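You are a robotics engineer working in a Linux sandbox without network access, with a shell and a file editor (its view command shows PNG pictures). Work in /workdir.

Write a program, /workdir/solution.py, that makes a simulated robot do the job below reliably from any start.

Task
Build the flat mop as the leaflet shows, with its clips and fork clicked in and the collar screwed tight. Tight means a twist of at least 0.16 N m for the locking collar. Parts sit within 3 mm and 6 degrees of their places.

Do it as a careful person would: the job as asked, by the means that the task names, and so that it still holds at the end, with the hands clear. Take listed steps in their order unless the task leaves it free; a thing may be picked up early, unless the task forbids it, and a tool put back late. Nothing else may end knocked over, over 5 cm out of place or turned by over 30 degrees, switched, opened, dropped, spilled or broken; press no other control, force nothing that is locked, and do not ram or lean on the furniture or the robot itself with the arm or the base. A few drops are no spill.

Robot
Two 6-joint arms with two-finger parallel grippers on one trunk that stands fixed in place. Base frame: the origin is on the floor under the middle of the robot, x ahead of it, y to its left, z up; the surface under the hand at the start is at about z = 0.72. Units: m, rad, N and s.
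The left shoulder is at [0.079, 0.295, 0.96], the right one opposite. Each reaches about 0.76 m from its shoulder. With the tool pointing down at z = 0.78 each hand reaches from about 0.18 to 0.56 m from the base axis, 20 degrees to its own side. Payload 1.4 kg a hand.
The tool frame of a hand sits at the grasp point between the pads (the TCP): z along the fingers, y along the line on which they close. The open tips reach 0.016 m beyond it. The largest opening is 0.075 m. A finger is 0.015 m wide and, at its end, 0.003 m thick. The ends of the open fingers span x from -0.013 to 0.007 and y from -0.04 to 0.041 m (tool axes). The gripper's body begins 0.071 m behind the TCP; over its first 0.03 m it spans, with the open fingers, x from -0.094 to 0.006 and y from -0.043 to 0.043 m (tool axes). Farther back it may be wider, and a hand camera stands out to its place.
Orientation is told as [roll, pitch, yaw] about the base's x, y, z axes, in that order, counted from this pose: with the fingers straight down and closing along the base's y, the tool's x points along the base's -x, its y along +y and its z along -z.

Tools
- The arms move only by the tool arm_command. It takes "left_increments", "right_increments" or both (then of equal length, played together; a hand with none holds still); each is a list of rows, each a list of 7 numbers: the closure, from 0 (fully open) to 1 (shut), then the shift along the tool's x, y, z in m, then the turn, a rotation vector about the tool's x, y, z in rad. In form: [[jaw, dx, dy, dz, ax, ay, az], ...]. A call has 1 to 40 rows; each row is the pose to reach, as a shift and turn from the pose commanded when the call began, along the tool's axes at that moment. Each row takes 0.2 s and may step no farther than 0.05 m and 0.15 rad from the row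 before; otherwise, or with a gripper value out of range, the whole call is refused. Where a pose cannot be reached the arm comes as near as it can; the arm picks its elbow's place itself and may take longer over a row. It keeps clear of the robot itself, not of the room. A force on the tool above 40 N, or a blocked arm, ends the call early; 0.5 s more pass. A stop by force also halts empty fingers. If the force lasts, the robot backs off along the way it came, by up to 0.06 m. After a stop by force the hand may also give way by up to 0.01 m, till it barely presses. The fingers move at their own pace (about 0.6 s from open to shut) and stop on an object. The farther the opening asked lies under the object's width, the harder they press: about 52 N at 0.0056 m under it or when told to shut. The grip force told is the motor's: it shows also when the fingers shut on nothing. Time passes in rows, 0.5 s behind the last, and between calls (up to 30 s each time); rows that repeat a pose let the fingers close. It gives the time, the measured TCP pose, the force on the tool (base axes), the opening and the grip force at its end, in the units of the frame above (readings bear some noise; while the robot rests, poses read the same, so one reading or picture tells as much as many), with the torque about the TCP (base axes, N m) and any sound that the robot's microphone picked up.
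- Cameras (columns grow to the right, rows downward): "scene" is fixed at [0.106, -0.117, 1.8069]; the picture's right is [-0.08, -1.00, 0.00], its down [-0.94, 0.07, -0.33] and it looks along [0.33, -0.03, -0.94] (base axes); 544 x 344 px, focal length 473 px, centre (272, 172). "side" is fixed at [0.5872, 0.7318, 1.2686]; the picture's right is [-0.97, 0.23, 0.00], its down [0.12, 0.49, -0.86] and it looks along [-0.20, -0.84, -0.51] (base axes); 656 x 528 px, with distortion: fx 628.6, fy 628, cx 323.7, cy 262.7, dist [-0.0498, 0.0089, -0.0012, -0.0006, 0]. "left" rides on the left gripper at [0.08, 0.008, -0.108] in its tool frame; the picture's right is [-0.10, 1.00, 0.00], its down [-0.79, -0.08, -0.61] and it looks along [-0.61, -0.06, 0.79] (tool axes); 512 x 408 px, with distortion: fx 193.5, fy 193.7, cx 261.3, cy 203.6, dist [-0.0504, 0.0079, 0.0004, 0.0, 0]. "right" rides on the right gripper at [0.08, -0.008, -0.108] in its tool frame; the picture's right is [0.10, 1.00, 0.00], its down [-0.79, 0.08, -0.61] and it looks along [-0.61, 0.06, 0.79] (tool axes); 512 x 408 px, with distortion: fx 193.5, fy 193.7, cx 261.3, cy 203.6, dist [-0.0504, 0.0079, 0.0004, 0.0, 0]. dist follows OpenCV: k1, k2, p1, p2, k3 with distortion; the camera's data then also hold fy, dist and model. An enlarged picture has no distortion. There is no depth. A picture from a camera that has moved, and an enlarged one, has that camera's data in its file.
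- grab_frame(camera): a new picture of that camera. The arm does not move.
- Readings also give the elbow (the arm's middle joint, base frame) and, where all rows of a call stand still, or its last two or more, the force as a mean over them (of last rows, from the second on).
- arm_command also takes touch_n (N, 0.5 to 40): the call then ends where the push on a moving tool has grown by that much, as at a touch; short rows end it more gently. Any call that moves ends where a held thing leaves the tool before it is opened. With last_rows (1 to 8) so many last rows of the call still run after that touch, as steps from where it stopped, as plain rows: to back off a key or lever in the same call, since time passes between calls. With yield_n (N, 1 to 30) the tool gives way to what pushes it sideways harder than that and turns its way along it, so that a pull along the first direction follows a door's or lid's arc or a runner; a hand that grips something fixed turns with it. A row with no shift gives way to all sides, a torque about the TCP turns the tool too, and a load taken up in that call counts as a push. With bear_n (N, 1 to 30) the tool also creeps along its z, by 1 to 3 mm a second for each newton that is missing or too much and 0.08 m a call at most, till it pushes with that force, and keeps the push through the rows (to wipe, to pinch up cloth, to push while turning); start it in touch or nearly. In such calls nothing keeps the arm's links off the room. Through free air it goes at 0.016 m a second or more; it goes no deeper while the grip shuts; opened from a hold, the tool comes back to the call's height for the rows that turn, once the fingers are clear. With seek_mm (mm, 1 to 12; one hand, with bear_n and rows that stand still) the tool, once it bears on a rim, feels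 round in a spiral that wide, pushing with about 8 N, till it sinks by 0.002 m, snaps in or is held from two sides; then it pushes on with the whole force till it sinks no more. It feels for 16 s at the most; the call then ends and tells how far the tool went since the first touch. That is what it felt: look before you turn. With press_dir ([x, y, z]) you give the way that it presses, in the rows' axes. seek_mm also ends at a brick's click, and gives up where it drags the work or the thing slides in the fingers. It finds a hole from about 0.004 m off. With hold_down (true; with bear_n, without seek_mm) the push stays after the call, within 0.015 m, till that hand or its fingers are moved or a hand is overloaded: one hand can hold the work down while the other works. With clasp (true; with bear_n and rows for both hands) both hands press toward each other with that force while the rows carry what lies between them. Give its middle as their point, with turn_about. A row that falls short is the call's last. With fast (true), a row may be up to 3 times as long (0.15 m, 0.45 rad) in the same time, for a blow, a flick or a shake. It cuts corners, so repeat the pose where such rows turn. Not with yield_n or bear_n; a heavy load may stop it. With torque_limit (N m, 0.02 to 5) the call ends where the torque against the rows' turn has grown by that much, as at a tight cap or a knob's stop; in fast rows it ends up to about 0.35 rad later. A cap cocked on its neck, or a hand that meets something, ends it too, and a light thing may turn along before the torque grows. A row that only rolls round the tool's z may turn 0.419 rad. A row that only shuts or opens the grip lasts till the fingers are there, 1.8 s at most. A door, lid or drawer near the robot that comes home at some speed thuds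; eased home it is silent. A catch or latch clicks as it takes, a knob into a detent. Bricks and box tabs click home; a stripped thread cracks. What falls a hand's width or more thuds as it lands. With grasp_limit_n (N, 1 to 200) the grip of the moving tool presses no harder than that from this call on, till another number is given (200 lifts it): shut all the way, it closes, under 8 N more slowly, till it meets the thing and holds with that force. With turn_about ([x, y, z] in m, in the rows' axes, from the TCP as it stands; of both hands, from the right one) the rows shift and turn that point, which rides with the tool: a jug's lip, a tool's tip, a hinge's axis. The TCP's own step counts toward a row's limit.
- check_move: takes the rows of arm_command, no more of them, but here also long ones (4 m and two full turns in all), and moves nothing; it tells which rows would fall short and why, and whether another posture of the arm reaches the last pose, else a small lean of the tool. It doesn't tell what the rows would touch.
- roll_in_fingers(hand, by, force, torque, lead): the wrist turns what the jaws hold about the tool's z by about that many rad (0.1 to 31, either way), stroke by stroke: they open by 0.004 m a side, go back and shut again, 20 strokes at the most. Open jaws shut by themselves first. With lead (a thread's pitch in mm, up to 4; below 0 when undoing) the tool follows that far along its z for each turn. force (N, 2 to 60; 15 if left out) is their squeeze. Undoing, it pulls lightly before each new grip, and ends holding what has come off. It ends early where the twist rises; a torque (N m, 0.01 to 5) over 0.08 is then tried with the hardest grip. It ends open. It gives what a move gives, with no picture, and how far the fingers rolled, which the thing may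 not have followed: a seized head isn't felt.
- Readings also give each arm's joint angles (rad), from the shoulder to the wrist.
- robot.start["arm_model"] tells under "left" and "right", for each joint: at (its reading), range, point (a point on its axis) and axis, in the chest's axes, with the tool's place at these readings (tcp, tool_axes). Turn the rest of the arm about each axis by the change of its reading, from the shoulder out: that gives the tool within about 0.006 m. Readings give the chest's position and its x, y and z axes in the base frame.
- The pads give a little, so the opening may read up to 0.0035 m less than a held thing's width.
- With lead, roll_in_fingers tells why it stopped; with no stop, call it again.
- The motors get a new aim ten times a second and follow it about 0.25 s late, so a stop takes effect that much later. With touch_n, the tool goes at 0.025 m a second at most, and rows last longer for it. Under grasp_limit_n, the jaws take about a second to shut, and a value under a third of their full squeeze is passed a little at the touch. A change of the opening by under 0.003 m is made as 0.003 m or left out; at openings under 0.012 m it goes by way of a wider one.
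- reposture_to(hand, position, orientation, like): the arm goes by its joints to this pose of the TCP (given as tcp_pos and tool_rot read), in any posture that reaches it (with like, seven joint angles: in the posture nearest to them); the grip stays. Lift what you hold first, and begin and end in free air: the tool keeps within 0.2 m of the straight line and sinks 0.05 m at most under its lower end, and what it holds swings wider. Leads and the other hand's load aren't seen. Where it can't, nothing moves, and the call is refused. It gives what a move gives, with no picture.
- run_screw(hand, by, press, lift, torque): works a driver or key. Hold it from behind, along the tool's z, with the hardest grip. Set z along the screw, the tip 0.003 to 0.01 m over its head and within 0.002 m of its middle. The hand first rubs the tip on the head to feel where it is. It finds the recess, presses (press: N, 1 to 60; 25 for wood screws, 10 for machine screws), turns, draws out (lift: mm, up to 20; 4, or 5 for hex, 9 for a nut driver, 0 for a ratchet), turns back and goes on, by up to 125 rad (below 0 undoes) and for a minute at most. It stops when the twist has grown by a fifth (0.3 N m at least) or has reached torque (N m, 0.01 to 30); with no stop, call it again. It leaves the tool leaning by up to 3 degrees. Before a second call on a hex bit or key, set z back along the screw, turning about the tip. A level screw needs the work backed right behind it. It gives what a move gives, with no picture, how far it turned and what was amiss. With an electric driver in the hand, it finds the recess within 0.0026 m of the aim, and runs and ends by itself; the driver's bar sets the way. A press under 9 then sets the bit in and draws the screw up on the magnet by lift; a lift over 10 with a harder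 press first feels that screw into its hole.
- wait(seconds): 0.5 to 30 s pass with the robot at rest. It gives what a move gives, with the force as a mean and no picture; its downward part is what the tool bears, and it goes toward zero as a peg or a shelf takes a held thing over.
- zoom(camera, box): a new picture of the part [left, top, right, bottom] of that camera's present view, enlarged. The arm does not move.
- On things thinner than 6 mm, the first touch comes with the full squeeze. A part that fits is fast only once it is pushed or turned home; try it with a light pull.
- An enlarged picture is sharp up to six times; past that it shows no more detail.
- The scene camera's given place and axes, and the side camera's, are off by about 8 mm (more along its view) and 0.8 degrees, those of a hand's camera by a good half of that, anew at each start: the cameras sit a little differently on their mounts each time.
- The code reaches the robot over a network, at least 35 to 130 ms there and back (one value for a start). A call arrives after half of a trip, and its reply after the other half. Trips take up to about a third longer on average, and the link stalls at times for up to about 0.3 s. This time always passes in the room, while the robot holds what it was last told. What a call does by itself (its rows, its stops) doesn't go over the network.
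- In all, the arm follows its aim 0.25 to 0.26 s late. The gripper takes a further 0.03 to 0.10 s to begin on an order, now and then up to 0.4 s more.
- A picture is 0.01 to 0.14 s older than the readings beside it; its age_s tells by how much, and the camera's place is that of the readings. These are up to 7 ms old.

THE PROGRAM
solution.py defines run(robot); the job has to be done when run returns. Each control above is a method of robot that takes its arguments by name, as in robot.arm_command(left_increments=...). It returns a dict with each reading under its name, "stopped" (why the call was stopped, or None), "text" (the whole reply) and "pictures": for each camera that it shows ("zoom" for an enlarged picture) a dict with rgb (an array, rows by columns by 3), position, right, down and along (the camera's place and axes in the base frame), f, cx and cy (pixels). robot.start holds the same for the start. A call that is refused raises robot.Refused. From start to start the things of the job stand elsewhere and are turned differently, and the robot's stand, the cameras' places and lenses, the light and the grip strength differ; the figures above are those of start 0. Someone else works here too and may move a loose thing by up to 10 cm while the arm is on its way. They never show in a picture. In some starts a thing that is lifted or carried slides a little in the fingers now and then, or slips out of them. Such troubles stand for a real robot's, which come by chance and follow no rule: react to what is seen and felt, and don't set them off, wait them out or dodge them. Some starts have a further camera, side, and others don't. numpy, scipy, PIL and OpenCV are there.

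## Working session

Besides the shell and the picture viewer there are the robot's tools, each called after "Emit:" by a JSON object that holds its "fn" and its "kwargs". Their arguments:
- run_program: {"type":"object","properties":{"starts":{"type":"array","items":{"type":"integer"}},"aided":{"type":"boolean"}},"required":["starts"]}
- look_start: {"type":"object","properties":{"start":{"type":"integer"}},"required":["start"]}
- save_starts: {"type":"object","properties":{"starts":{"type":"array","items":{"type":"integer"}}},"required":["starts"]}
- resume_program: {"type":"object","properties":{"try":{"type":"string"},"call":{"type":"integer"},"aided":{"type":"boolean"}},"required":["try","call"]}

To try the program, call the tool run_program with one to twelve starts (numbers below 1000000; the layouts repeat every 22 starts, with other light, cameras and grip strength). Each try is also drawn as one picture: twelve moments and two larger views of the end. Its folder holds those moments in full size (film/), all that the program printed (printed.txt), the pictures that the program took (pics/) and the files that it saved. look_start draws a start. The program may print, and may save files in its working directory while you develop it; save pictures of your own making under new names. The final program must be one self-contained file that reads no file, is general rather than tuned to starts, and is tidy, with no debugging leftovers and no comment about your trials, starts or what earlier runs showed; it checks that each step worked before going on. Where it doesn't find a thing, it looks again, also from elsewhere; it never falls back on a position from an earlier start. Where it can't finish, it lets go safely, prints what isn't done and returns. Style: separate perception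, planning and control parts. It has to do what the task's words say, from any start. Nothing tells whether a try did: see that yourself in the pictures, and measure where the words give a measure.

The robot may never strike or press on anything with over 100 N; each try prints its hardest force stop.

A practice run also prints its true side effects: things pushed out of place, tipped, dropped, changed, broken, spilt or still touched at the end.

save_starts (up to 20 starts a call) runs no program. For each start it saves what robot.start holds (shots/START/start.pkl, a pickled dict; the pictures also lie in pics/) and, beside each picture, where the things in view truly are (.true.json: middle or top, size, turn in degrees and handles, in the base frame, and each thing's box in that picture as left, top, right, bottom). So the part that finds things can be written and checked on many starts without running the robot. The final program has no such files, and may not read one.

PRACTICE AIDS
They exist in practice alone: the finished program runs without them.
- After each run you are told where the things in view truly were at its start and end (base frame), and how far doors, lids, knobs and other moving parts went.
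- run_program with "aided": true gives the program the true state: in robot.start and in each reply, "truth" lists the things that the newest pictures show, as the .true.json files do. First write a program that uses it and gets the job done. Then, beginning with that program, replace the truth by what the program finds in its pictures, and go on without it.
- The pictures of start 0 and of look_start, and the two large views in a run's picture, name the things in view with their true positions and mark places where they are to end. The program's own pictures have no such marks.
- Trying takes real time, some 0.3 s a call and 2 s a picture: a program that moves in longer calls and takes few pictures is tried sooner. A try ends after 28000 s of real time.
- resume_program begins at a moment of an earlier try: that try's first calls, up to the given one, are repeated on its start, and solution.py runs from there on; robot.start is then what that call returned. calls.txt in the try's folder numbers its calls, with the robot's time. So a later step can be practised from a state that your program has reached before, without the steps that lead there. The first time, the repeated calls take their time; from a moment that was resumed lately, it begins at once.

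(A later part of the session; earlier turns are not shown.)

```bash
cd /workdir; cat src/c_models.py src/f_planning.py
```

```text
# =============================================================================
# Models of the parts and the hands
# =============================================================================

COLOURS = TEAL, YELLOW, RED, DARK, GREY, WOOD, METAL, CLOTH = range(8)
ALONG_X, QUARTER_TURN = rot(Y * np.pi / 2), turn(Z * np.pi / 2)


@dataclass
class Shape:
    """What a camera can see of a rigid thing: convex solids with their colours, their edges and their skin.

    An edge sample has the columns: point, tangent, the normals of its two faces, rounding, colour.
    A skin sample has: point, normal, colour.
    """
    solids: list
    colours: list
    edges: np.ndarray
    skin: np.ndarray

    def moved(self, T):
        edges, skin = self.edges.copy(), self.skin.copy()
        for samples, vectors in ((edges, 4), (skin, 2)):
            for k in range(vectors):
                samples[:, 3 * k:3 * k + 3] = samples[:, 3 * k:3 * k + 3] @ T[:3, :3].T
            samples[:, :3] += T[:3, 3]
        return Shape([solid.moved(T) for solid in self.solids], self.colours, edges, skin)

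    def __add__(self, other):
        return Shape(self.solids + other.solids, self.colours + other.colours,
                     np.vstack([self.edges, other.edges]), np.vstack([self.skin, other.skin]))

    def faceless(self, margin=0.0):
        return Shape([solid.grown(margin) for solid in self.solids], self.colours, self.edges[:0], self.skin[:0])

    @property
    def corners(self):
        return np.vstack([solid.corners for solid in self.solids])


def sample_lines(a, b, spacing):
    """Points along the lines from a to b, and the line that each one belongs to."""
    counts = np.maximum(1, np.round(np.linalg.norm(b - a, axis=1) / spacing)).astype(int)
    line = np.repeat(np.arange(len(a)), counts)
    share = np.concatenate([(np.arange(n) + 0.5) / n for n in counts])
    return a[line] + (b - a)[line] * share[:, None], line


def body(colour, solids, rounding=0.8 * MM, spacing=2.5 * MM):
    edges, skin = [], []
    for solid in solids:
        a, b, left, right = solid.edges()
        points, line = sample_lines(a, b, spacing)
        left, right = left[line], right[line]
        core = points - rounding * (left + right) / (1 + np.maximum((left * right).sum(1, keepdims=True), 0))
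        edges.append(np.c_[core, unit(b - a)[line], left, right, np.tile([rounding, colour], (len(line), 1))])
        points, normals = solid.skin(1.6 * spacing)
        skin.append(np.c_[points, normals, np.full(len(points), colour)])
    return Shape(list(solids), [colour] * len(solids), np.vstack(edges), np.vstack(skin))


def rim(colour, outline, frame, spacing=2.5 * MM):
    """The edge of an opening in the face whose normal is the frame's z."""
    following = np.roll(outline, -1, axis=0)
    points, line = sample_lines(outline, following, spacing)
    edges = np.c_[points, unit(following - outline)[line], np.tile([*Z, *Z, 0, colour], (len(line), 1))]
    return Shape([], [], edges, np.zeros((0, 7))).moved(frame)


def mm(*values):
    return np.array(values, float) * MM


def mm_box(x, y, z):
    return box(*mm(x, y, z).T)


def mm_drum(*profile, frame=np.eye(4), count=32):
    return drum(mm(*profile), frame, count)


def cross_hole(colour, radius, x, z):
    """The mouth of a hole along x, in the face that looks away from the middle."""
    return rim(colour, ring(radius * MM, 0, 16), pose(rot(Y * np.sign(x) * np.pi / 2), mm(x, 0, z)))


PLATE_TOP = 18 * MM
CLIP_HOLES = mm((95, 23, 0), (95, -23, 0), (-95, 23, 0), (-95, -23, 0))
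CLIP_STEM, CLIP_HEIGHT = mm(9, 19)
RECESS_DEPTH, FORK_BASE, FORK_HALF, FORK_HEIGHT, HINGE_HEIGHT = mm(9, 14.3, 21.5, 43.8, 33.9)
SOCKET_HEIGHT, SOCKET_BORE, SOCKET_THREAD, SOCKET_HOLE = mm(78, 40, 17.5, 18.5)
PIN_LENGTH, TUBE_LENGTH, COLLAR_HEIGHT, STAND_HEIGHT, STAND_FLOOR = mm(46, 212, 27, 50, 8)
COLLAR_GRIP, COLLAR_LIP, COLLAR_WIDTH = mm(11, 21, 39)


def plate_shape():
    corners = [ring(12.2 * MM, z * MM) + mm(x, y, 0) for x in (-117.5, 117.5) for y in (-35.2, 35.2) for z in (0, -11.5)]
    shape = body(TEAL, [Solid(np.vstack(corners))], 0.3 * MM, 4 * MM)
    for hole in CLIP_HOLES:
        shape += rim(TEAL, ring(7.9 * MM, 0, 16), shift(hole))
    recess = mm((22.5, 17.5, 0), (-22.5, 17.5, 0), (-22.5, -17.5, 0), (22.5, -17.5, 0))
    shape += rim(TEAL, recess, np.eye(4), 4 * MM)
    cloth = mm_box((-135, 135), (-52.5, 52.5), (-18, -12.5))
    return shape + Shape([cloth], [CLOTH], shape.edges[:0], shape.skin[:0])


def clip_shape():
    return body(YELLOW, [mm_drum((5.7, 0), (7.1, 1.4), (7.1, 9)), mm_drum((14, 9), (14, 16.8), (12, 19))], 0.2 * MM)


def fork_shape():
    solids = [mm_box((-21.5, 21.5), (-16.4, 16.4), (0, 14.3))]
    holes = []
    for side in (-1, 1):
        top = [(10.9 * np.cos(a), 32.9 + 10.9 * np.sin(a)) for a in np.linspace(0, np.pi, 11)]
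        profile = top + [(-10.9, 14.3), (10.9, 14.3)]
        solids.append(Solid(mm(*[(side * x, y, z) for x in (12.5, 21.6) for y, z in profile])))
        solids.append(mm_box((-12.6, 12.6), (side * 13.8, side * 16.6), (14.3, 19.5)))
        outer = cross_hole(DARK, 3.7, 21.6, 32.8)
        holes += [outer.moved(turn(Z * np.pi * (side < 0))), outer.moved(turn(Z * np.pi * (side < 0)) @ shift(mm(-34.1, 0, 0)))]
    return sum(holes, body(DARK, solids))


def socket_shape():
    shape = body(GREY, [mm_box((-11.8, 11.8), (-11, 11), (0, 33.4)), mm_drum((16, 33.4), (16, 60.3)),
                        mm_drum((14.15, 60.3), (14.15, 78))], 0.5 * MM)
    shape += rim(GREY, ring(11.5 * MM, 0), shift(Z * SOCKET_HEIGHT))
    return shape + cross_hole(GREY, 3.2, 11.8, 18.2) + cross_hole(GREY, 3.2, -11.8, 18.2)


def pin_shape():
    shaft = mm_drum((2.45, 0), (2.45, 43.6), (0.8, 46), frame=pose(ALONG_X), count=16)
    return body(RED, [mm_box((-23.8, 0), (-7.9, 7.9), (-7.9, 7.9))], 1.5 * MM, 2 * MM) + body(RED, [shaft], 0, 2 * MM)


def tube_shape():
    return (body(METAL, [mm_drum((11, 0), (11, 190))], 0.3 * MM, 4 * MM)
            + body(DARK, [mm_drum((8, 190), (8, 210), (6.2, 212))], 0.3 * MM))


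def knob_shape():
    """The end of the knob on the tube, which is all that shows of it through the collar."""
    shape = body(DARK, [mm_drum((8, -22), (8, -2), (6.2, 0))], 0.1 * MM, 1.5 * MM)
    return replace(shape, edges=shape.edges[shape.edges[:, 2] > -3 * MM], skin=shape.skin[shape.skin[:, 2] > -3 * MM])


def collar_shape():
    shape = body(RED, [mm_drum((19.6, 0), (19.6, 20.4)), mm_drum((18.1, 20.4), (18.1, 27))], 1 * MM)
    return (shape + rim(RED, ring(12.3 * MM, 0), shift(Z * COLLAR_HEIGHT))
            + rim(RED, ring(14.7 * MM, 0), turn(X * np.pi)))


def stand_shape():
    return body(WOOD, [mm_box((-35, 35), (-35, 35), (0, 50))], 0.3 * MM, 4 * MM)


def leaflet_shape():
    """The leaning sheet with its large picture of the plate, which lies over the origin."""
    def sheet(colour, sides, ends, lift):
        return body(colour, [Solid(mm(*[(0.516 * s - 24 - lift + d, y, 0.855 * s) for s in ends for y in sides
                                        for d in (0, 0.5)]))], 0, 8 * MM)

    prop = Solid(mm(*[(x, y, z) for x, z in ((-23, 0), (137, 265), (170, 0)) for y in (-108, 312)]))
    paper, picture = sheet(CLOTH, (-108, 312), (0, 310), 0), sheet(TEAL, (-86, 86), (14, 80), 1)
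    return picture + Shape([prop], [CLOTH], paper.edges, paper.skin[::12])


FINGER_TIP = mm((5.8, 16, 2.8), (-5.3, 16, 1.7), (-21.5, -3, 3.8), (5.7, -3, 6.3))
FINGER_MIDDLE = mm((5.7, -3, 6.3), (-21.5, -3, 3.8), (-43, -30, 15), (6, -30, 17))
FINGER_ROOT = mm((6, -30, 17), (-43, -30, 15), (-94, -55, 22), (-94, -66, 22), (7, -66, 22), (7, -55, 22))
FINGERS = [[Solid([(x, side * y, z) for x, z, thickness in profile for y in (0, thickness)])
            for profile in (FINGER_TIP, FINGER_MIDDLE, FINGER_ROOT)] for side in (-1, 1)]
FINGER_REACH, WIDEST, FINGER_GAP = mm(16, 75, 20)
PADS, CAMERA = mm((0, 0, 11), (80, 0, -108))
HAND_BODY = [mm_box((-94, 6), (-43, 43), (-87, -58)), mm_box((-94, -70), (-20, 20), (-110, -87)),
             mm_drum((30, -190), (30, -87), frame=shift(mm(-44, 0, 0)), count=12),
             mm_box((-14, 78), (-12, 12), (-130, -114)),
             mm_box((-16, 16), (-23, 23), (-14, 14)).moved(pose(rot(-Y * 37 * DEG), mm(91, 0, -121)))]
FINGER_CLOUDS = [np.vstack([solid.cloud(9 * MM) for solid in finger]) for finger in FINGERS]
BODY_CLOUD = np.vstack([solid.cloud(14 * MM) for solid in HAND_BODY])


def finger_solids(width):
    return [solid.moved(shift(Y * side * width / 2)) for side, finger in zip((-1, 1), FINGERS) for solid in finger]


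def hand_cloud(width):
    return np.vstack([BODY_CLOUD, FINGER_CLOUDS[0] - Y * width / 2, FINGER_CLOUDS[1] + Y * width / 2])


def fingertips_shape(width):
    shape = body(DARK, finger_solids(width)[::3], 0, 1.2 * MM)
    shape.edges = shape.edges[shape.edges[:, 2] > FINGER_TIP[:, 1].min() + 0.5 * MM]
    return shape


def resting(shape, R):
    """The pose in which the shape, turned by R, lies on the table over the origin."""
    corners = shape.corners @ R.T
    middle = (corners.min(axis=0) + corners.max(axis=0)) / 2
    return pose(R, (-middle[0], -middle[1], TABLE_Z - corners[:, 2].min()))


@dataclass
class Grasp:
    """The tool's pose in a part's frame, the part's width between the pads, and how much less it is liked."""
    tool: np.ndarray
    width: float
    cost: float = 0.0


def pinches(point, axis, width, cost=0.0, short=0.0):
    """Grasps of a point of a part along a closing axis, from every side; the pads may stop short of it (all in mm)."""
    R = align(Y, axis) @ spins(Y, np.arange(0, 360, 3.75) * DEG)
    return [Grasp(T, width * MM, cost) for T in transforms(R, mm(*point) - R @ (PADS + short * MM * Z))]


def pin_grasps():
    """Grasps of the pin's head; those in which it hides the shaft from the hand's camera are liked less."""
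    grasps = [grasp for sign in (1, -1)
              for grasp in pinches((-14, 0, 2), sign * Y, 16) + pinches((-12, 0, 0), sign * X, 24, 4, 9)]
    return [replace(grasp, cost=grasp.cost + 2 * (angle(PIN_LENGTH * X - apply(grasp.tool, CAMERA), X) < 22 * DEG))
            for grasp in grasps]


@dataclass(eq=False)
class Kind:
    """A kind of part: its shape, how it can lie on the table and how it can be held.

    Its first rest is the usual one. It looks the same after a turn by the period about its z (0: any turn).
    """
    name: str
    shape: Shape
    colour: int
    period: float
    rests: list
    grasps: list = field(default_factory=list)
    centred: bool = True

    def __post_init__(self):
        self.rests = [resting(self.shape, rot(vector)) if self.centred else shift(TABLE_Z * Z) for vector in self.rests]
        corners = self.shape.corners
        self.middle = (corners.min(axis=0) + corners.max(axis=0)) / 2
        self.radius = np.linalg.norm(corners - self.middle, axis=1).max()
        self.hull = Solid(corners)
        self.cloud = np.vstack([solid.cloud(10 * MM) for solid in self.shape.solids])
        self.twins = transforms(spins(Z, np.arange(0, 6.28, self.period or 15 * DEG)), 0 * Z)
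        self.grasps = [grasp for grasp in self.grasps if min(
            solid.distance(apply(grasp.tool, BODY_CLOUD)).min() for solid in self.shape.solids) > 8 * MM]

    def twin_near(self, T, other):
        """The pose that looks like T and is turned least from the other."""
        R = T[:3, :3].T @ other[:3, :3]
        spin = np.arctan2(R[1, 0] - R[0, 1], R[0, 0] + R[1, 1])
        return T @ turn(Z * (spin - wrap(spin, self.period) if self.period else spin))


UPRIGHT, ON_SIDE, ON_END, UPSIDE_DOWN = 0 * X, X * np.pi / 2, Y * np.pi / 2, X * np.pi
PLATE = Kind("plate", plate_shape(), TEAL, np.pi, [UPRIGHT])
LEAFLET = Kind("leaflet", leaflet_shape(), TEAL, 2 * np.pi, [UPRIGHT], centred=False)
STAND = Kind("stand", stand_shape(), WOOD, np.pi / 2, [UPRIGHT])
CLIP = Kind("clip", clip_shape(), YELLOW, 0, [UPRIGHT, UPSIDE_DOWN, ON_SIDE, X * 52.7 * DEG],
            pinches((0, 0, 17.5), Y, 28) + pinches((0, 0, 19), Y, 28, 0.3) + pinches((0, 0, 10.5), Y, 28, 1.5))
FORK = Kind("fork", fork_shape(), DARK, np.pi, [ON_SIDE, UPRIGHT, ON_END],
            pinches((0, 0, 27), X, 43) + pinches((17, 0, 22), Z, 44, 2) + pinches((17, 0, 22), -Z, 44, 2))
SOCKET = Kind("socket", socket_shape(), GREY, np.pi, [UPRIGHT, UPSIDE_DOWN, ON_SIDE, ON_END],
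              [grasp for a in range(0, 180, 30) for grasp in pinches((0, 0, 47), rot(Z * a * DEG) @ X, 32)])
PIN = Kind("pin", pin_shape(), RED, 2 * np.pi, [UPRIGHT], pin_grasps())
TUBE = Kind("tube", tube_shape(), METAL, 0, [ON_SIDE],
            pinches((0, 0, 100), Y, 22) + pinches((0, 0, 135), Y, 22, 0.3) + pinches((0, 0, 170), Y, 22, 0.6))
COLLAR = Kind("collar", collar_shape(), RED, 0, [UPRIGHT, UPSIDE_DOWN, ON_SIDE], pinches((0, 0, 11), Y, 39))


def thumbs(point, way, yaws, width=0):
    """Poses of the tool whose fingertips, that far apart, push a point of a part along a way (mm and degrees)."""
    R = (spins(Z, np.array(yaws) * DEG)[:, None] @ TOOL_DOWN @ spins(Y, np.arange(-50, 51, 5) * DEG)).reshape(-1, 3, 3)
    tips = mm(*itertools.product((-5.5, 5.5), (-3, 3), (0,)), *itertools.product((-12, 5.5), (-4, 4), (-8,)))
    places = mm(*point) - np.outer((way @ R @ tips.T).max(axis=1), way) - R @ (FINGER_REACH * Z)
    return [Grasp(T, width * MM) for T in transforms(R, places)]


@dataclass
class Step:
    """A step of the leaflet: the part's seats in the plate's frame, the way in (in its own axes) and how deep.

    The part counts as in if it is seen no more than the slack short of its seat. One that may need a last push
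    also has the ways to give it one.
    """
    kind: Kind
    seats: list
    way: np.ndarray
    depth: float
    slack: float
    presses: list = ()


FORK_SEAT = shift(-RECESS_DEPTH * Z)
SOCKET_SEAT = FORK_SEAT @ shift(FORK_BASE * Z)
TUBE_SEAT = SOCKET_SEAT @ shift((SOCKET_HEIGHT - SOCKET_BORE) * Z)
COLLAR_SEAT = SOCKET_SEAT @ shift((SOCKET_HEIGHT - SOCKET_THREAD) * Z)
PIN_SEATS = [turn(Z * a) @ FORK_SEAT @ shift((-FORK_HALF, 0, HINGE_HEIGHT)) for a in (0, np.pi)]
CLIP_SEATS = [shift(hole - CLIP_STEM * Z) for hole in CLIP_HOLES]
STEPS = [*[Step(CLIP, CLIP_SEATS, -Z, CLIP_STEM, 2 * MM, thumbs((0, 0, 19), -Z, [0]))] * 4,
         Step(FORK, [FORK_SEAT], -Z, RECESS_DEPTH, 1.5 * MM, thumbs((0, 0, 43.8), -Z, [90], 31)),
         Step(SOCKET, [SOCKET_SEAT], -Z, FORK_HEIGHT - FORK_BASE, 3.3 * MM,
              [Grasp(grasp.tool, grasp.width + FINGER_GAP) for grasp in SOCKET.grasps]),
         Step(PIN, PIN_SEATS, X, PIN_LENGTH, 2.8 * MM, thumbs((-23.8, 0, -3), X, range(0, 360, 15))),
         Step(TUBE, [TUBE_SEAT], -Z, SOCKET_BORE, 8 * MM),
         Step(COLLAR, [COLLAR_SEAT], -Z, TUBE_SEAT[2, 3] + TUBE_LENGTH - COLLAR_SEAT[2, 3], 25 * MM)]
STEP_OF = {step.kind: step for step in STEPS}
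# =============================================================================
# Planning: room to move
# =============================================================================

BODY_MARGIN = 3 * MM
LINK_BALLS = ([(1, Z * z, 0.05) for z in np.linspace(0, UPPER_ARM, 6)]
              + [(2, rot(-Y * FOREARM_BEND)[:, 2] * z + X * -0.02, 0.05) for z in np.linspace(0, FOREARM, 8)]
              + [(3, mm(0, 0, 20), 0.045), (3, mm(-60, 0, 74), 0.045), (3, mm(-60, 0, 30), 0.04)])
HAND_BALLS = [(6, mm(*point), radius * MM) for *point, radius in (
    (-44, 0, -165, 45), (-44, 0, -115, 50), (-70, 0, -70, 62), (-15, 0, -70, 62), (-20, 0, -20, 55),
    (20, 0, -122, 25), (55, 0, -122, 25), (91, 0, -121, 30))]
FURNITURE = [box((-0.15, -0.44, 0), (0.165, 0.44, 0.875)), box((-0.07, -0.05, 0), (0.03, 0.05, 2)),
             box((-1, -2, 0), (2, 2, TABLE_Z))]
JOINT_ROOM, SPARE_REACH, ACROSS = 0.05, 0.006, np.cos(58 * DEG)


def balls(frames, layout):
    """The centres (..., n, 3) and radii of balls that ride on an arm's links."""
    link, offset, radius = (np.array(column) for column in zip(*layout))
    frames = frames[..., link, :, :]
    return (frames[..., :3, :3] @ offset[..., None])[..., 0] + frames[..., :3, 3], radius


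class Space:
    """The room that one arm has among solids and beside the other arm."""

    def __init__(self, hand, calibration, solids, other_joints):
        self.hand, self.calibration, self.solids = hand, calibration, FURNITURE + list(solids)
        self.other = balls(links(other_hand(hand), other_joints), LINK_BALLS + HAND_BALLS)

    def strain(self, poses):
        """For tool poses (..., 4, 4): 0 with room in all joints, more near a limit, infinite out of reach."""
        q, spare = self.calibration.posture(self.hand, poses)
        room = np.delete(np.minimum(q - JOINT_LOW, JOINT_HIGH - q), 2, axis=-1).min(axis=-1)
        strain = ramp(room, 0.3, JOINT_ROOM) ** 2 + ramp(spare, 0.05, SPARE_REACH) ** 2 + 10 * ramp(spare, 0.026, SPARE_REACH) ** 2
        return np.where((room > JOINT_ROOM) & (spare > SPARE_REACH), strain, np.inf)

    def clearance(self, q, width, load=None, enough=0.03):
        """For joint angles (m, 6): how far arm, hand and load (points in the tool frame) stay from everything."""
        frames = links(self.hand, np.atleast_2d(q))
        local = hand_cloud(width) if load is None else np.vstack([hand_cloud(width), load])
        centres, radii = balls(frames, LINK_BALLS[2:])
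        points = np.concatenate([centres, local @ frames[:, 6, :3, :3].transpose(0, 2, 1) + frames[:, 6, None, :3, 3]], 1)
        radii = np.r_[radii, np.full(len(BODY_CLOUD), BODY_MARGIN), np.zeros(len(local) - len(BODY_CLOUD))]
        low, high = (points - radii[:, None]).min(axis=1) - enough, (points + radii[:, None]).max(axis=1) + enough
        least = np.full(len(points), enough)
        for solid in self.solids:
            near = ((solid.low < high) & (solid.high > low)).all(axis=1)
            if near.any():
                least[near] = np.minimum(least[near], (solid.distance(points[near]) - radii).min(axis=1))
        outer = np.r_[:len(LINK_BALLS) - 2, len(LINK_BALLS) - 2:len(radii):7]
        apart = cdist(points[:, outer].reshape(-1, 3), self.other[0]).reshape(len(points), len(outer), -1)
        return np.minimum(least, (apart - radii[outer, None] - self.other[1]).min(axis=(1, 2)) - 0.015)

    def clearance_at(self, poses, width, load=None):
        """The clearance at tool poses (..., 4, 4)."""
        q = inverse(self.hand, poses)[0]
        return self.clearance(q.reshape(-1, 6), width, load).reshape(q.shape[:-1])

    def admits(self, tool, width):
        """Whether the hand can be at a pose, if only just."""
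        return self.calibration.posture(self.hand, tool)[1] > 0 and self.clearance_at(tool, width) > -3 * MM

    def route(self, start, goal, width, load, margin):
        """Joint angles to pass through from start to goal, or None: the shortest free way in a lazy roadmap."""
        ends = np.array([start, goal])
        tools = forward(self.hand, ends)
        allowed = np.minimum(self.clearance(ends, width, load), margin) - 2 * MM
        nodes = [start, goal]
        for T in tools:
            inward = unit((ARM_BASE[self.hand] - T[:3, 3]) * (1, 1, 0))
            for step in (0.04 * Z, 0.09 * Z, 0.16 * Z + 0.04 * inward, 0.1 * Z + 0.1 * inward, -0.07 * T[:3, 2],
                         -0.14 * T[:3, 2]):
                q, spare = inverse(self.hand, shift(step) @ T)
                nodes += [q] if spare > 0 else []
        chance = np.random.default_rng(0)
        nodes += list(start + (goal - start) * chance.random((60, 1))
                      + chance.normal((0, -0.35, 0, 0, 0, 0), (0.35, 0.3, 0.3, 0.3, 0.2, 0.3), (60, 6)))
        nodes = np.clip(nodes, JOINT_LOW + 0.05, JOINT_HIGH - 0.05)
        nodes[:, 2] = np.maximum(nodes[:, 2], FOREARM_BEND + 0.35)
        nodes[:2] = ends

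        def free(q):
            places = forward(self.hand, q)[:, None, :3, 3]
            needed = (allowed + 0.15 * np.linalg.norm(places - tools[:, :3, 3], axis=-1)).min(axis=1)
            return self.clearance(q, width, load) > np.minimum(needed, margin)

        nodes = nodes[np.r_[True, True, free(nodes[2:])]]
        length = joint_distance(nodes[:, None], nodes)
        cost, checked = length + 0.05, set()
        for _ in range(300):
            before = dijkstra(cost, indices=0, return_predecessors=True)[1]
            if before[1] < 0:
                break
            path = [1]
            while path[0] != 0:
                path.insert(0, before[path[0]])
            for a, b in zip(path, path[1:]):
                if (a, b) not in checked:
                    checked.add((a, b))
                    if not free(np.linspace(nodes[a], nodes[b], int(length[a, b] / 0.015) + 3)[1:-1]).all():
                        cost[a, b] = cost[b, a] = np.inf
                        break
            else:
                return nodes[path]
        return None


def joint_distance(a, b):
    """About how far the hand's parts travel between two postures."""
    return np.linalg.norm((a - b) * (0.5, 0.5, 0.45, 0.25, 0.18, 0.12), axis=-1)


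def other_hand(hand):
    return HANDS[hand == "left"]


def parked(hand, inward=-0.35):
    """Joint angles with the arm folded back, its camera looking down, and turned that far toward the middle."""
    return np.array([-inward if hand == "left" else inward, -0.75, 2.2, 1.05, 0, 0])


def viewpoints(space, target, distances, width, across=0 * Z, count=400):
    """Free joint angles at which the hand's camera sees a target past the fingers, the nearest distances first.

    The line of sight may be asked to run across a direction.
    """
    chance, sight, found = np.random.default_rng(1), unit((-0.35, 0, 0.94)), []
    for distance in distances:
        yaws = heading(target - ARM_BASE[space.hand]) + chance.uniform(-1.4, 1.4, count)
        R = spins(Z, yaws) @ spins(-Y, chance.uniform(-0.5, 0.9, count)) @ TOOL_DOWN
        poses = transforms(R, target - R @ (CAMERA + distance * sight))
        poses = poses[(space.strain(poses) < 0.7) & (np.abs(R @ sight @ across) < ACROSS)][:40]
        if len(poses):
            found += list(inverse(space.hand, poses[space.clearance_at(poses, width) >= 0.03])[0])
        if len(found) >= 25:
            break
    return found


def beside(space, tool, load, point):
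    """A pose near the tool's from which its camera sees the most around a point past the load and the fingers."""
    poses = np.array([shift(offset) @ tool for offset in np.vstack([ring(r, 0.006, 12) for r in (0.035, 0.05)])])
    solids = finger_solids(load.width) + [load.kind.hull.moved(load.pose)]
    spots = np.vstack([point + ring(0.012, z, 8) for z in (0, -0.022)])
    unseen = np.array([hidden(solids, CAMERA, apply(inv(T), spots), 2 * MM).mean() for T in poses])
    cost = 3 * unseen + 0.3 * space.strain(poses) + 10 * np.linalg.norm((poses - tool)[:, :3, 3], axis=1)
    return poses[np.where(space.clearance_at(poses, load.width, load.cloud) > 5 * MM, cost, np.inf).argmin()]
```

```bash
cd /workdir; cat src/g_transfer.py; cat tools/x_trace.py; cat tools/mk.sh; cat tools/lg.sh; cat tools/x_debug.py
```

```text
# =============================================================================
# Planning: how a part gets to its seat
# =============================================================================

HOVER, STAND_OFF = mm(4, 60)
REGRASP_COST = 2.5
HAND_OUTLINE = hand_cloud(0.03)[ConvexHull(hand_cloud(0.03)).vertices]


@dataclass(eq=False)
class Station:
    """A pose in which a part lies or may be put, the shift that frees it from there, and what a visit costs extra."""
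    pose: np.ndarray
    out: np.ndarray
    seat: np.ndarray = None
    final: bool = False
    cost: float = 0.0


@dataclass
class Visit:
    """A hand at a station, with the part's pose there and the grasp on it."""
    hand: str
    station: Station
    pose: np.ndarray
    grasp: Grasp

    @property
    def tool(self):
        return self.pose @ self.grasp.tool


def seat_stations(world, step):
    return [Station(world.plate @ seat, -(step.depth + HOVER) * (world.plate @ seat)[:3, :3] @ step.way, seat, True)
            for seat in world.free_seats(step)]


def free_spots(world, radius, most, without=None):
    """Bare places on the table with that much room around them, spread out, the roomiest first."""
    room = cv2.distanceTransform(world.bare.astype(np.uint8), cv2.DIST_L2, 3)[::5, ::5].ravel() * CELL
    places = GRID[::5, ::5].reshape(-1, 2)
    keep = (room > radius) & (np.abs(places[:, 0] - 0.45) < 0.19) & (np.abs(places[:, 1]) < 0.5)
    places = np.c_[places[keep], np.full(keep.sum(), TABLE_Z + 0.01)]
    apart = np.min([solid.distance(places) for solid in world.obstacles(without)], axis=0)
    spots = []
    for k in np.argsort(-np.minimum(apart, 0.07) + 0.1 * np.abs(places[:, 0] - 0.42) + 0.03 * np.abs(places[:, 1])):
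        if apart[k] > radius + 0.012 and all(np.linalg.norm(places[k] - spot) > 0.07 for spot in spots):
            spots.append(places[k])
    return spots[:most]


def relay_stations(world, kind, without=None, overturned=False):
    """Where a part can be put down to be taken anew; one that lies overturned may have to be laid on its side."""
    spots = free_spots(world, 0.012 + min(kind.radius / 2, 0.025), 14, without)
    places = list(itertools.product(spots, kind.rests[:2 if kind is FORK else 1]))
    if overturned:
        places += itertools.product(spots[:5], kind.rests[2:])
    poses = [shift((*spot[:2], 0)) @ turn(Z * yaw) @ rest for spot, rest in places
             for yaw in np.arange(0, max(kind.period if rest[2, 2] > 0.99 else 6.28, 0.1), 30 * DEG)]
    if kind is TUBE:
        solids = world.obstacles(without) + FURNITURE[:1]
        poses = [T for T in poses if all(solid.distance(apply(T, kind.cloud)).min() > 0.02 for solid in solids)]
    if kind is COLLAR:
        poses.append(world.stand.pose @ shift(STAND_HEIGHT * Z))
    return [Station(T, 0.02 * Z, cost=5.0 * (kind is TUBE)) for T in poses]


class Transfer:
    """Finds the cheapest chain of grasps over stations to a seat. Collisions are checked only where it matters."""

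    def __init__(self, kind, stations, spaces, grasps):
        self.stations, self.spaces, self.grasps = stations, spaces, grasps
        self.parts = np.array([station.pose for station in stations])[:, None] @ kind.twins
        self.holds = np.array([grasp.tool for grasp in grasps])
        self.final = np.array([station.final for station in stations])
        self.outs = np.array([station.out for station in stations])
        self.cost = np.full((len(spaces), *self.parts.shape[:2], len(grasps)), np.inf)
        self.checked = np.zeros(self.cost.shape, bool)
        heights = (np.einsum("vi,gij->vgj", part[:, 2], self.holds) for part in self.parts)
        index = np.nonzero([(z[..., 2] < 0.2) & ((z[..., :3] @ HAND_OUTLINE.T).min(-1) + z[..., 3] > TABLE_Z) for z in heights])
        tools = self.parts[index[:2]] @ self.holds[index[2]]
        tilt, sight = np.arccos(np.clip(-tools[:, 2, 2], -1, 1)), np.arccos(-tools[:, 2, :3] @ unit(PADS - CAMERA))
        awkward = (tilt**2 + 0.6 * ramp(sight, 50 * DEG, 90 * DEG)) * (1 + self.final[index[0]])
        awkward += 4 * (kind is CLIP) * self.final[index[0]] * ramp(sight, 70 * DEG, 78 * DEG)
        awkward += np.array([grasp.cost for grasp in grasps])[index[2]] / 2
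        awkward += np.array([station.cost for station in stations])[index[0]]
        for cost, space in zip(self.cost, spaces):
            cost[index] = awkward + space.strain(self.ways(tools, self.outs[index[0]])).max(axis=1) * 0.6

    @staticmethod
    def ways(tools, outs):
        """For tool poses at stations (n, 4, 4): these, and the ends of the ways with the part and without it."""
        poses = np.repeat(tools[:, None], 3, axis=1)
        poses[:, 1, :3, 3] += outs
        poses[:, 2, :3, 3] -= STAND_OFF * tools[:, :3, 2]
        return poses

    def check(self, h, s, g, rank):
        """Adds the collisions to the costs of a hand's most promising visits at a station, among grasps like g."""
        width, space = self.grasps[g].width, self.spaces[h]
        unlike = np.array([grasp.width != width for grasp in self.grasps])
        rank = np.where(self.checked[h, s] | unlike, np.inf, self.cost[h, s] + rank)
        rank[:, g] -= 0.3
        order = np.argsort(rank, axis=None)[:8]
        v, g = np.unravel_index(order[np.isfinite(rank.ravel()[order])], rank.shape)
        there, shut, opened = self.ways(self.parts[s, v] @ self.holds[g], self.outs[s]).swapaxes(0, 1)
        clear = np.minimum(space.clearance_at(np.linspace(there, shut, 3), width),
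                           space.clearance_at(np.linspace(there, opened, 3), width + FINGER_GAP)).min(axis=0)
        self.cost[h, s, v, g] += np.where(clear > 0.5 * MM, ramp(clear, 5 * MM, 0), np.inf)
        self.checked[h, s, v, g] = True

    def first_visit(self, starts=1, held=None):
        """The visit that picks the part up at one of the first stations or, given (hand, grasp) as indices, puts it down."""
        for _ in range(400):
            visits = self.cost.min(axis=2)
            value = np.where(self.final, 0, np.inf)
            for _ in range(4):
                carried = (visits + value[:, None]).min(axis=1)
                value = np.where(self.final, 0, REGRASP_COST + (visits + carried[:, None]).min(axis=(0, 2)))
            carried = (visits + value[:, None]).min(axis=1)
            chain, s, grip = [], value[:starts].argmin(), held
            self.total = carried[held] if held else value[s] - REGRASP_COST
            if not np.isfinite(self.total):
                break
            while not chain or not self.final[s]:
                if grip is None:
                    grip = np.unravel_index((visits[:, s] + carried).argmin(), carried.shape)
                    chain.append((grip[0], s, grip[1], carried[grip[0]]))
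                (h, g), before = grip, s
                s = (visits[h, :, g] + value).argmin()
                chain.append((h, s, g, visits[h, before] if len(chain) else np.where(np.arange(len(self.grasps)) == g, 0, np.inf)))
                grip = None
            open_ones = [(h, s, g, rank) for h, s, g, rank in chain if not self.checked[h, s, self.cost[h, s, :, g].argmin(), g]]
            if not open_ones:
                self.chain = [Visit(self.spaces[h].hand, self.stations[s], self.parts[s, self.cost[h, s, :, g].argmin()],
                                    self.grasps[g]) for h, s, g, _ in chain]
                return self.chain[0]
            for entry in open_ones:
                self.check(*entry)
        raise Trouble("no way to the seat was found")


def spaces_for(world, without=None):
    return [Space(hand, world.calibration, world.obstacles(without), parked(other_hand(hand))) for hand in HANDS]


def goals(world, step, kind, T, without=None):
    """The stations for a part that has the pose T. Without a step, any place where it stands as usual will do."""
    relays = relay_stations(world, kind, without, overturned=T[2, 2] < -0.3)
    if step:
        return seat_stations(world, step) + relays
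    return [replace(station, final=abs(station.pose[2, 2] - kind.rests[0][2, 2]) < 0.1) for station in relays]


def plan_pick(world, step, thing):
    """The visit that takes a loose part on its way to a step's seat, or aside.

    Where there is no other way, the fingers come crooked to a part with flat sides, which turns as they close.
    """
    kind, starts = thing.kind, [Station(thing.pose, thing.out)]
    if kind in (FORK, PIN) and thing.hull.low[2] < TABLE_Z + 4 * MM:
        pivot = apply(thing.pose @ kind.grasps[0].tool, PADS)
        starts += [Station(turn(Z * a * DEG, pivot) @ thing.pose, thing.out, cost=2 + abs(a) / 10)
                   for a in (-33, -22, -11, 11, 22, 33)]
    stations = starts + goals(world, step, kind, thing.pose, thing if step else None)
    return Transfer(kind, stations, spaces_for(world, thing), kind.grasps).first_visit(len(starts))


def plan_place(world, step, load):
    """The visit that puts a held part into a step's seat, or down on the way there, or aside.

    If there is no such way, the part is set down leaning, as little as will do.
    """
    for goal, lean in [(step, 0)] + [(None, a * DEG) for a in (0, 8, -8, 16, -16, 30, -30, 50, -50)]:
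        grasps = [Grasp(inv(turn(Y * lean, PADS) @ load.pose), load.width)] + load.kind.grasps
        with suppress(Trouble):
            transfer = Transfer(load.kind, goals(world, goal, load.kind, load.lay), spaces_for(world), grasps)
            visit = transfer.first_visit(held=(HANDS.index(load.hand), 0))
            T = visit.tool @ load.pose
            rise = np.subtract(*(apply(A, load.kind.hull.corners)[:, 2].min() for A in (visit.pose, T)))
            return Visit(load.hand, visit.station, shift(rise * Z) @ T, load.grasp)
    raise Trouble(f"there is no place for the {load.kind.name}")


def plan_clearing(world, step, thing):
    """The loose neighbour that keeps the hands from a part."""
    others = [other for other in world.loose if other is not thing and other.kind is not TUBE]
    for other in sorted(others, key=lambda other: np.linalg.norm(other.middle - thing.middle))[:3]:
        cleared = copy(world)
        cleared.loose = [kept for kept in world.loose if kept is not other]
        with suppress(Trouble):
            plan_pick(cleared, step, thing)
            return other
    raise Trouble(f"no hand can take the {thing.kind.name}")


def plan_press(world, step, seat):
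    """The visit in which fingertips push a part into its seat with the least give in the arm."""
    part, choices = world.plate @ seat, []
    way = part[:3, :3] @ step.way
    for space in spaces_for(world):
        for T in part @ step.kind.twins:
            tools = T @ np.array([press.tool for press in step.presses])
            for press, tool, strain in zip(step.presses, tools, space.strain(tools) + space.strain(shift(-0.03 * way) @ tools)):
                if strain < np.inf:
                    lead = give(space.hand, inverse(space.hand, tool)[0], apply(tool, FINGER_REACH * Z), -20 * Z)
                    choices.append((10 * np.abs(lead).max() + 0.3 * strain, space, Visit(space.hand, None, T, press)))
    for _, space, visit in sorted(choices, key=lambda choice: choice[0]):
        poses = np.array([shift(-back * way) @ visit.tool for back in mm(7, 30)])
        if space.clearance_at(poses, visit.grasp.width).min() > 4 * MM:
            return visit
    raise Trouble(f"no hand can push on the {step.kind.name}")


def plan_orbit(world, collar):
    """The hand and its poses, in the collar's frame, for the longest clockwise stroke round the tube."""
    yaws, best = np.arange(360, 0, -6) * DEG, (0, None, None)
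    for space in spaces_for(world):
        for tilt in np.r_[-80:-40:5, 45:81:5] * DEG:
            R = spins(Z, yaws) @ rot(-Y * tilt) @ TOOL_DOWN
            local = transforms(R, COLLAR_GRIP * Z - R @ PADS)
            strain = space.strain(collar @ local)
            free = strain < 0.8
            if free.sum() > best[0]:
                poses = collar @ local[free]
                clear = np.minimum(space.clearance_at(poses, COLLAR_WIDTH + FINGER_GAP),
                                   space.clearance_at(poses @ shift(-0.04 * Z), COLLAR_WIDTH + FINGER_GAP))
                free[free] = clear > 6 * MM
                smooth = np.abs(np.diff(inverse(space.hand, collar @ local)[0], axis=0, append=0)).max(axis=1) < 0.3
                smooth[-1] = True
                for start in np.flatnonzero(free):
                    count = np.argmin(np.r_[np.roll(free & np.roll(smooth, 1), -start)[:25], False])
                    if count > best[0]:
                        best = count, space.hand, np.roll(local, -start, axis=0)[:count]
    if best[0] < 4:
        raise Trouble("no hand can turn the collar")
    return best[1:]
_play = Arm.play
def _play_traced(self, aims, *a, **k):
    try: return _play(self, aims, *a, **k)
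    finally:
        w = _W[0]
        if w and w.load and w.load.kind is PIN:
            part = self.tool @ w.load.pose
            seat = min((w.world.plate @ s for s in PIN_SEATS), key=lambda T: np.linalg.norm(gap(T, part)))
            g = gap(np.eye(4), inv(seat) @ part)
            d = {KN.get(t['name']): t for t in self.link.readings.get('truth', [])}
            note('   ~', g[:3] * 1000, g[3:] / DEG, 'lead', (self.aim - self.reading)[:3, 3] @ seat[:3, :3] * 1000, 'F', self.push @ seat[:3, :3],
                 ' '.join('%s %s y%s t%s' % (k.name[:2], d[k]['centre'], d[k]['yaw'], d[k]['tilt']) for k in (PIN, SOCKET, FORK) if k in d))
Arm.play = _play_traced
#!/bin/bash
# tools/mk.sh [checkpoint]  -> debug build
cd /workdir
cat > tools/x_full.py <<F
@guarded
def run(robot):
    w = restore(robot, '/workdir/runs/$1') if robot.start['time'] > 1 else Builder(robot)
    ${2:-w.build()}
F
python tools/build.py tools/x_debug.py tools/x_full.py
cd /tmp && python -c "
import sys; sys.path.insert(0,'/workdir'); import solution"
#!/bin/bash
# log lines of run $1 from call $2 to $3 (pattern to drop: $4)
awk -v a=$2 -v b=$3 '{n=$1; gsub(/\[/,"",n); if ($1 ~ /^\[/) c=n+0; if (c>=a && c<=b) print}' /workdir/runs/$1/log.txt | sed "s,head pan.*1.042.,,; s,. stops so far: [0-9]*. the hardest at [0-9]* N,," | grep -v "${4:-settle\|cmd .*| $\|CHECKPOINT\|PRINT}" | sed 's/ [0-9]*s\]/]/; s/  */ /g; s/\[ /[/g; s/ \]/]/g' | cut -c1-${5:-175}
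import pickle, time, os, sys, traceback, json
np.set_printoptions(precision=2, suppress=True, linewidth=200)
_LOG = open('log.txt', 'w'); _N = [0]; _W = [None]; _TRUTH = {}; _FITS = []
def note(*a):
    print('[%d %.0fs]' % (_N[0], time.process_time()), *[('%.3f' % x if isinstance(x, float) else x) for x in a], file=_LOG, flush=True)
_call = Link.call
def _logged(self, name, **kw):
    _N[0] += 1
    r = _call(self, name, **kw)
    for t in r.get('truth', []):
        if 'size' in t: _TRUTH.setdefault(t['name'], []).append((_N[0], t))
    if name != 'zoom':
        h = 'left' if 'left_increments' in kw else 'right'
        opts = {k: v for k, v in kw.items() if 'increments' not in k}
        txt = r['text']; lines = [l for l in txt.split('\n') if 'out of reach' in l or not l.startswith(('left', 'right', 'time', 'chest', 'head', 'stops so'))]
        rows = kw.get(h + '_increments', [])
        if opts or r['stopped'] or len(rows) == 1 or lines:
            note('  cmd', h, len(rows), {k: (np.round(v, 2) if isinstance(v, list) else v) for k, v in opts.items()}, 'F', np.array(r[h + '_wrist_force']), 'T', np.array(r[h + '_torque']), 'w %.1f' % (r[h + '_gripper_width'] * 1000), '|', ' / '.join(lines)[:400])
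    return r
Link.call = _logged
KN={'mop plate':PLATE,'cloth clip':CLIP,'swivel fork':FORK,'handle socket':SOCKET,'pivot pin':PIN,'handle tube':TUBE,'locking collar':COLLAR,'handle stand':STAND}
def _truth(kind, middle):
    name = [n for n, k in KN.items() if k is kind]
    ts = _TRUTH.get(name[0], []) if name else []
    if not ts: return ''
    ts = [t for n, t in ts if n >= ts[-1][0] - (8 if kind is CLIP else 0)]
    t = min(ts[::-1], key=lambda t: np.linalg.norm(t['centre'] - middle))
    return 'err %s true %s yaw %s tilt %s' % (((middle - t['centre']) * 1000).round(1), t['centre'], t['yaw'], t['tilt'])
def _save(view, shape, T, txt, blockers=()):
    im = ((np.clip(view.image, 0, 255) / 255) ** 0.65 * 255).astype(np.uint8)
    e = visible_edges(shape, T, view, blockers)
    for p, w in zip(e.uv, e.weight): cv2.circle(im, (int(round(p[0])), int(round(p[1]))), 1, (0, 255, 0) if w == 1 else (255, 0, 255), -1)
    cv2.putText(im, txt, (4, 22), 0, 0.7, (255, 255, 0), 2)
    cv2.imwrite('fit_%03d_%s.jpg' % (_N[0], txt.split()[0]), im[..., ::-1])
def _plain(x):
    if isinstance(x, View): return dict(_view=cv2.imencode('.png', x.rgb)[1], camera=x.camera, f=x.f, centre=x.centre, chroma=x.table_chroma, blockers=_plain(x.blockers))
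    if isinstance(x, Solid): return dict(_solid=x.corners.astype(np.float32), planes=x.planes.astype(np.float32))
    if isinstance(x, (list, tuple)): return [_plain(y) for y in x]
    return x
_vinit = View.__init__
def _vkeep(self, rgb, *a, **k): _vinit(self, rgb, *a, **k); self.rgb = rgb
View.__init__ = _vkeep
def _record(tag, **k):
    os.makedirs('rec', exist_ok=True); pickle.dump({n: _plain(v) for n, v in k.items()}, open('rec/%03d_%s.pkl' % (_N[0], tag), 'wb'))
_fit = fit_edges
def fit_edges(shape, T, views, *a, **k):
    f = _fit(shape, T, views, *a, **k); _FITS.append((f, shape, views)); del _FITS[:-40]; return f
def _wrap(name, last=False):
    inner = globals()[name]
    def outer(*a, **k):
        del _FITS[:]
        res = None
        try:
            res = inner(*a, **k); return res
        finally:
            if _FITS:
                f, shape, views = _FITS[-1] if last else max(_FITS, key=lambda x: x[0].score)
                if name == 'sight_load':
                    _record('load', view=a[0], tool=a[1], kind=a[2].kind.name, pose=a[2].pose, gripped=a[2].gripped, width=a[2].width, blockers=a[3], result=res and res.pose, truth=_truth(a[2].kind, apply(a[1] @ a[2].pose, a[2].kind.middle)))
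                    if res is not None: f = min((x[0] for x in _FITS), key=lambda f: np.abs(inv(a[1]) @ f.pose @ shift(-PADS) @ a[2].gripped - res.pose).max())
                if name == 'sight_thing':
                    _record('thing', view=views[0], kind=a[3].kind.name, pose=a[3].pose, result=f.pose, blockers=a[1].blockers(a[3]), truth=_truth(a[3].kind, apply(f.pose, a[3].kind.middle)))
                    if res is not None: f = min((x[0] for x in _FITS), key=lambda f: np.abs(f.pose - res[0]).max())
                txt = '%s %.2f %.2f n%d' % (name.split('_')[1], f.support, f.colour, f.count)
                _save(views[-1], shape, f.pose, txt)
                extra = ''
                if name == 'sight_thing': extra = a[3].kind.name + ' ' + _truth(a[3].kind, apply(f.pose, a[3].kind.middle)) + ' yaw %.1f' % np.degrees(heading(f.pose[:3, 0]))
                if name == 'sight_tube': extra = gap(a[1], f.pose)[3:] / DEG; _record('tube', view=a[0], foot=a[1], blockers=a[2])
                if name == 'fit_plate': extra = _truth(PLATE, apply(f.pose, PLATE.middle)) + ' yaw %.1f' % np.degrees(heading(f.pose[:3, 0]))
                if name == 'sight_load': extra = gap(a[1] @ shift(PADS), f.pose); extra = str(np.r_[extra[:3] @ a[1][:3, :3] * 1000, extra[3:] @ a[1][:3, :3] / DEG]) + ' ' + _truth(a[2].kind, apply(f.pose @ shift(-PADS) @ a[2].gripped, a[2].kind.middle))
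                note(' ', txt, extra)
    globals()[name] = outer
_wrap('sight_thing'); _wrap('sight_tube'); _wrap('fit_plate'); _wrap('sight_load'); _wrap('find_plate'); _wrap('fit_fingertips')
_first = Transfer.first_visit
def _first_logged(self, *a, **k):
    v = _first(self, *a, **k)
    note('plan', ','.join(u.hand[0] + '%d' % (np.degrees(np.arccos(-u.tool[2, 2].clip(-1, 1))) * np.sign(-u.tool[2, 0])) for u in self.chain), 'cost', float(self.total), 'at', v.tool[:3, 3], 'crooked' * (v.station.cost > 0), 'spare %.0f' % (1000 * self.spaces[0].calibration.posture(v.hand, v.tool)[1]))
    return v
Transfer.first_visit = _first_logged
_survey = Worker.survey
def _survey_logged(self, *a, **k):
    try: return _survey(self, *a, **k)
    finally:
        for t in self.world.loose + [self.world.stand, self.world.leaflet]:
            if t: note('  found', t.kind.name, t.score, t.middle, _truth(t.kind, t.middle))
        note('  wall', self.world.wall)
Worker.survey = _survey_logged
_KINDS = [PLATE, LEAFLET, STAND, CLIP, FORK, SOCKET, PIN, TUBE, COLLAR]
def checkpoint(w, tag):
    wd = w.world; th = lambda t: t and (_KINDS.index(t.kind), t.pose, t.score, t.out)
    seats = [s for st in STEPS for s in st.seats]
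    d = dict(n=_N[0], state=wd.calibration.state, spread=wd.calibration.spread, built=[(_KINDS.index(k), [i for i, s in enumerate(seats) if s is T][0]) for k, T in wd.built],
             loose=[th(t) for t in wd.loose], stand=th(wd.stand), leaflet=th(wd.leaflet), bare=wd.bare, wall=wd.wall, mounts=w.cameras.mounts, chromas=w.cameras.chromas,
             lenses={k: dict(v, rgb=np.zeros(v['rgb'].shape, bool)) for k, v in w.cameras.lenses.items()}, closure={h: a.closure for h, a in w.arms.items()}, aim={h: a.aim for h, a in w.arms.items()},
             load=w.load and (w.load.hand, _KINDS.index(w.load.kind), w.load.width, w.load.lay, w.load.pose, w.load.gripped), last=w.last and (STEPS.index(w.last.step), w.last.visit.hand, w.last.visit.grasp.tool, w.last.visit.grasp.width, w.link.latched, w.last.secured), latched=w.link.latched)
    import gzip; pickle.dump(d, gzip.open('ck_%03d.pkl' % _N[0], 'wb')); note('CHECKPOINT', tag)
def restore(robot, path):
    import gzip; d = pickle.load(gzip.open(path)); robot.start['pictures'] = d['lenses']; w = globals().get('Builder', Fitter)(robot); wd = w.world; _N[0] = d['n']
    th = lambda t: t and Thing(_KINDS[t[0]], *t[1:], *([0.06 * Z] * (len(t) == 3 and _KINDS[t[0]] is TUBE))); seats = [s for st in STEPS for s in st.seats]
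    wd.calibration.state, wd.calibration.spread = d['state'], d['spread']; wd.built = [(_KINDS[k], seats[i]) for k, i in d['built']]
    wd.loose = [th(t) for t in d['loose']]; wd.stand, wd.leaflet, wd.bare, wd.wall = th(d['stand']), th(d['leaflet']), d['bare'], d['wall']
    w.cameras.mounts, w.cameras.chromas = d['mounts'], d['chromas']
    for h, a in w.arms.items(): a.closure = d['closure'][h]; a.aim = d.get('aim', {}).get(h, a.aim)
    l = d['load']
    if l: w.load = Load(l[0], _KINDS[l[1]], l[2], *([np.eye(4)] * (len(l) == 5)), *l[3:])
    l = d.get('last')
    if l and wd.built: w.last = Fitting(STEPS[l[0]], Visit(l[1], Station(None, None, wd.built[-1][1]), None, Grasp(l[2], l[3])), l[5])
    w.link.latched = d.get('latched', True)
    w.awake = True
    return w
def guarded(f):
    def run(robot):
        try: f(robot)
        except Exception as e:
            note(traceback.format_exc()[-1500:]); _print('ended:', repr(e)[:150])
        note('END')
    return run

def _seated(view, step, T, fit, others):
    _save(view, step.kind.shape, fit.pose, 'seated %.2f' % fit.score, others); _record('seated', view=view, kind=step.kind.name, T=T, result=fit.pose, blockers=others)
    note("SEATED", step.kind.name, gap(np.eye(4), inv(T) @ fit.pose) * np.r_[[1000] * 3, [1 / DEG] * 3], fit.score, _truth(step.kind, apply(T, step.kind.middle)))
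def _turned(s, at, torque, twist, centre):
    d = {KN.get(t['name']): t for t in s.arm.link.readings.get('truth', [])}
    note('  t %.1f %.3f tw %.3f' % (at, torque, twist), 'F', s.arm.push, 'off', (apply(s.arm.tool, PADS) - centre) * 1000, ' '.join('%s %s' % (k.name[:2], d[k]['yaw']) for k in (COLLAR, SOCKET, FORK, PLATE) if k in d), d[COLLAR]['centre'][2] if COLLAR in d else '')
_print = print
def print(*a, **k):
    if 'file' in k: return _print(*a, **k)
    note('PRINT', *a)
_search = search
def search(kind, views, *a, **k):
    r = _search(kind, views, *a, **k); note('  search', kind.name, np.array([t.score for t in r])); return r
_tiles = Cameras.tiles
def _tiles_logged(self, name, *a):
    v = _tiles(self, name, *a); _record('tiles', views=v, name=name); return v
Cameras.tiles = _tiles_logged
```

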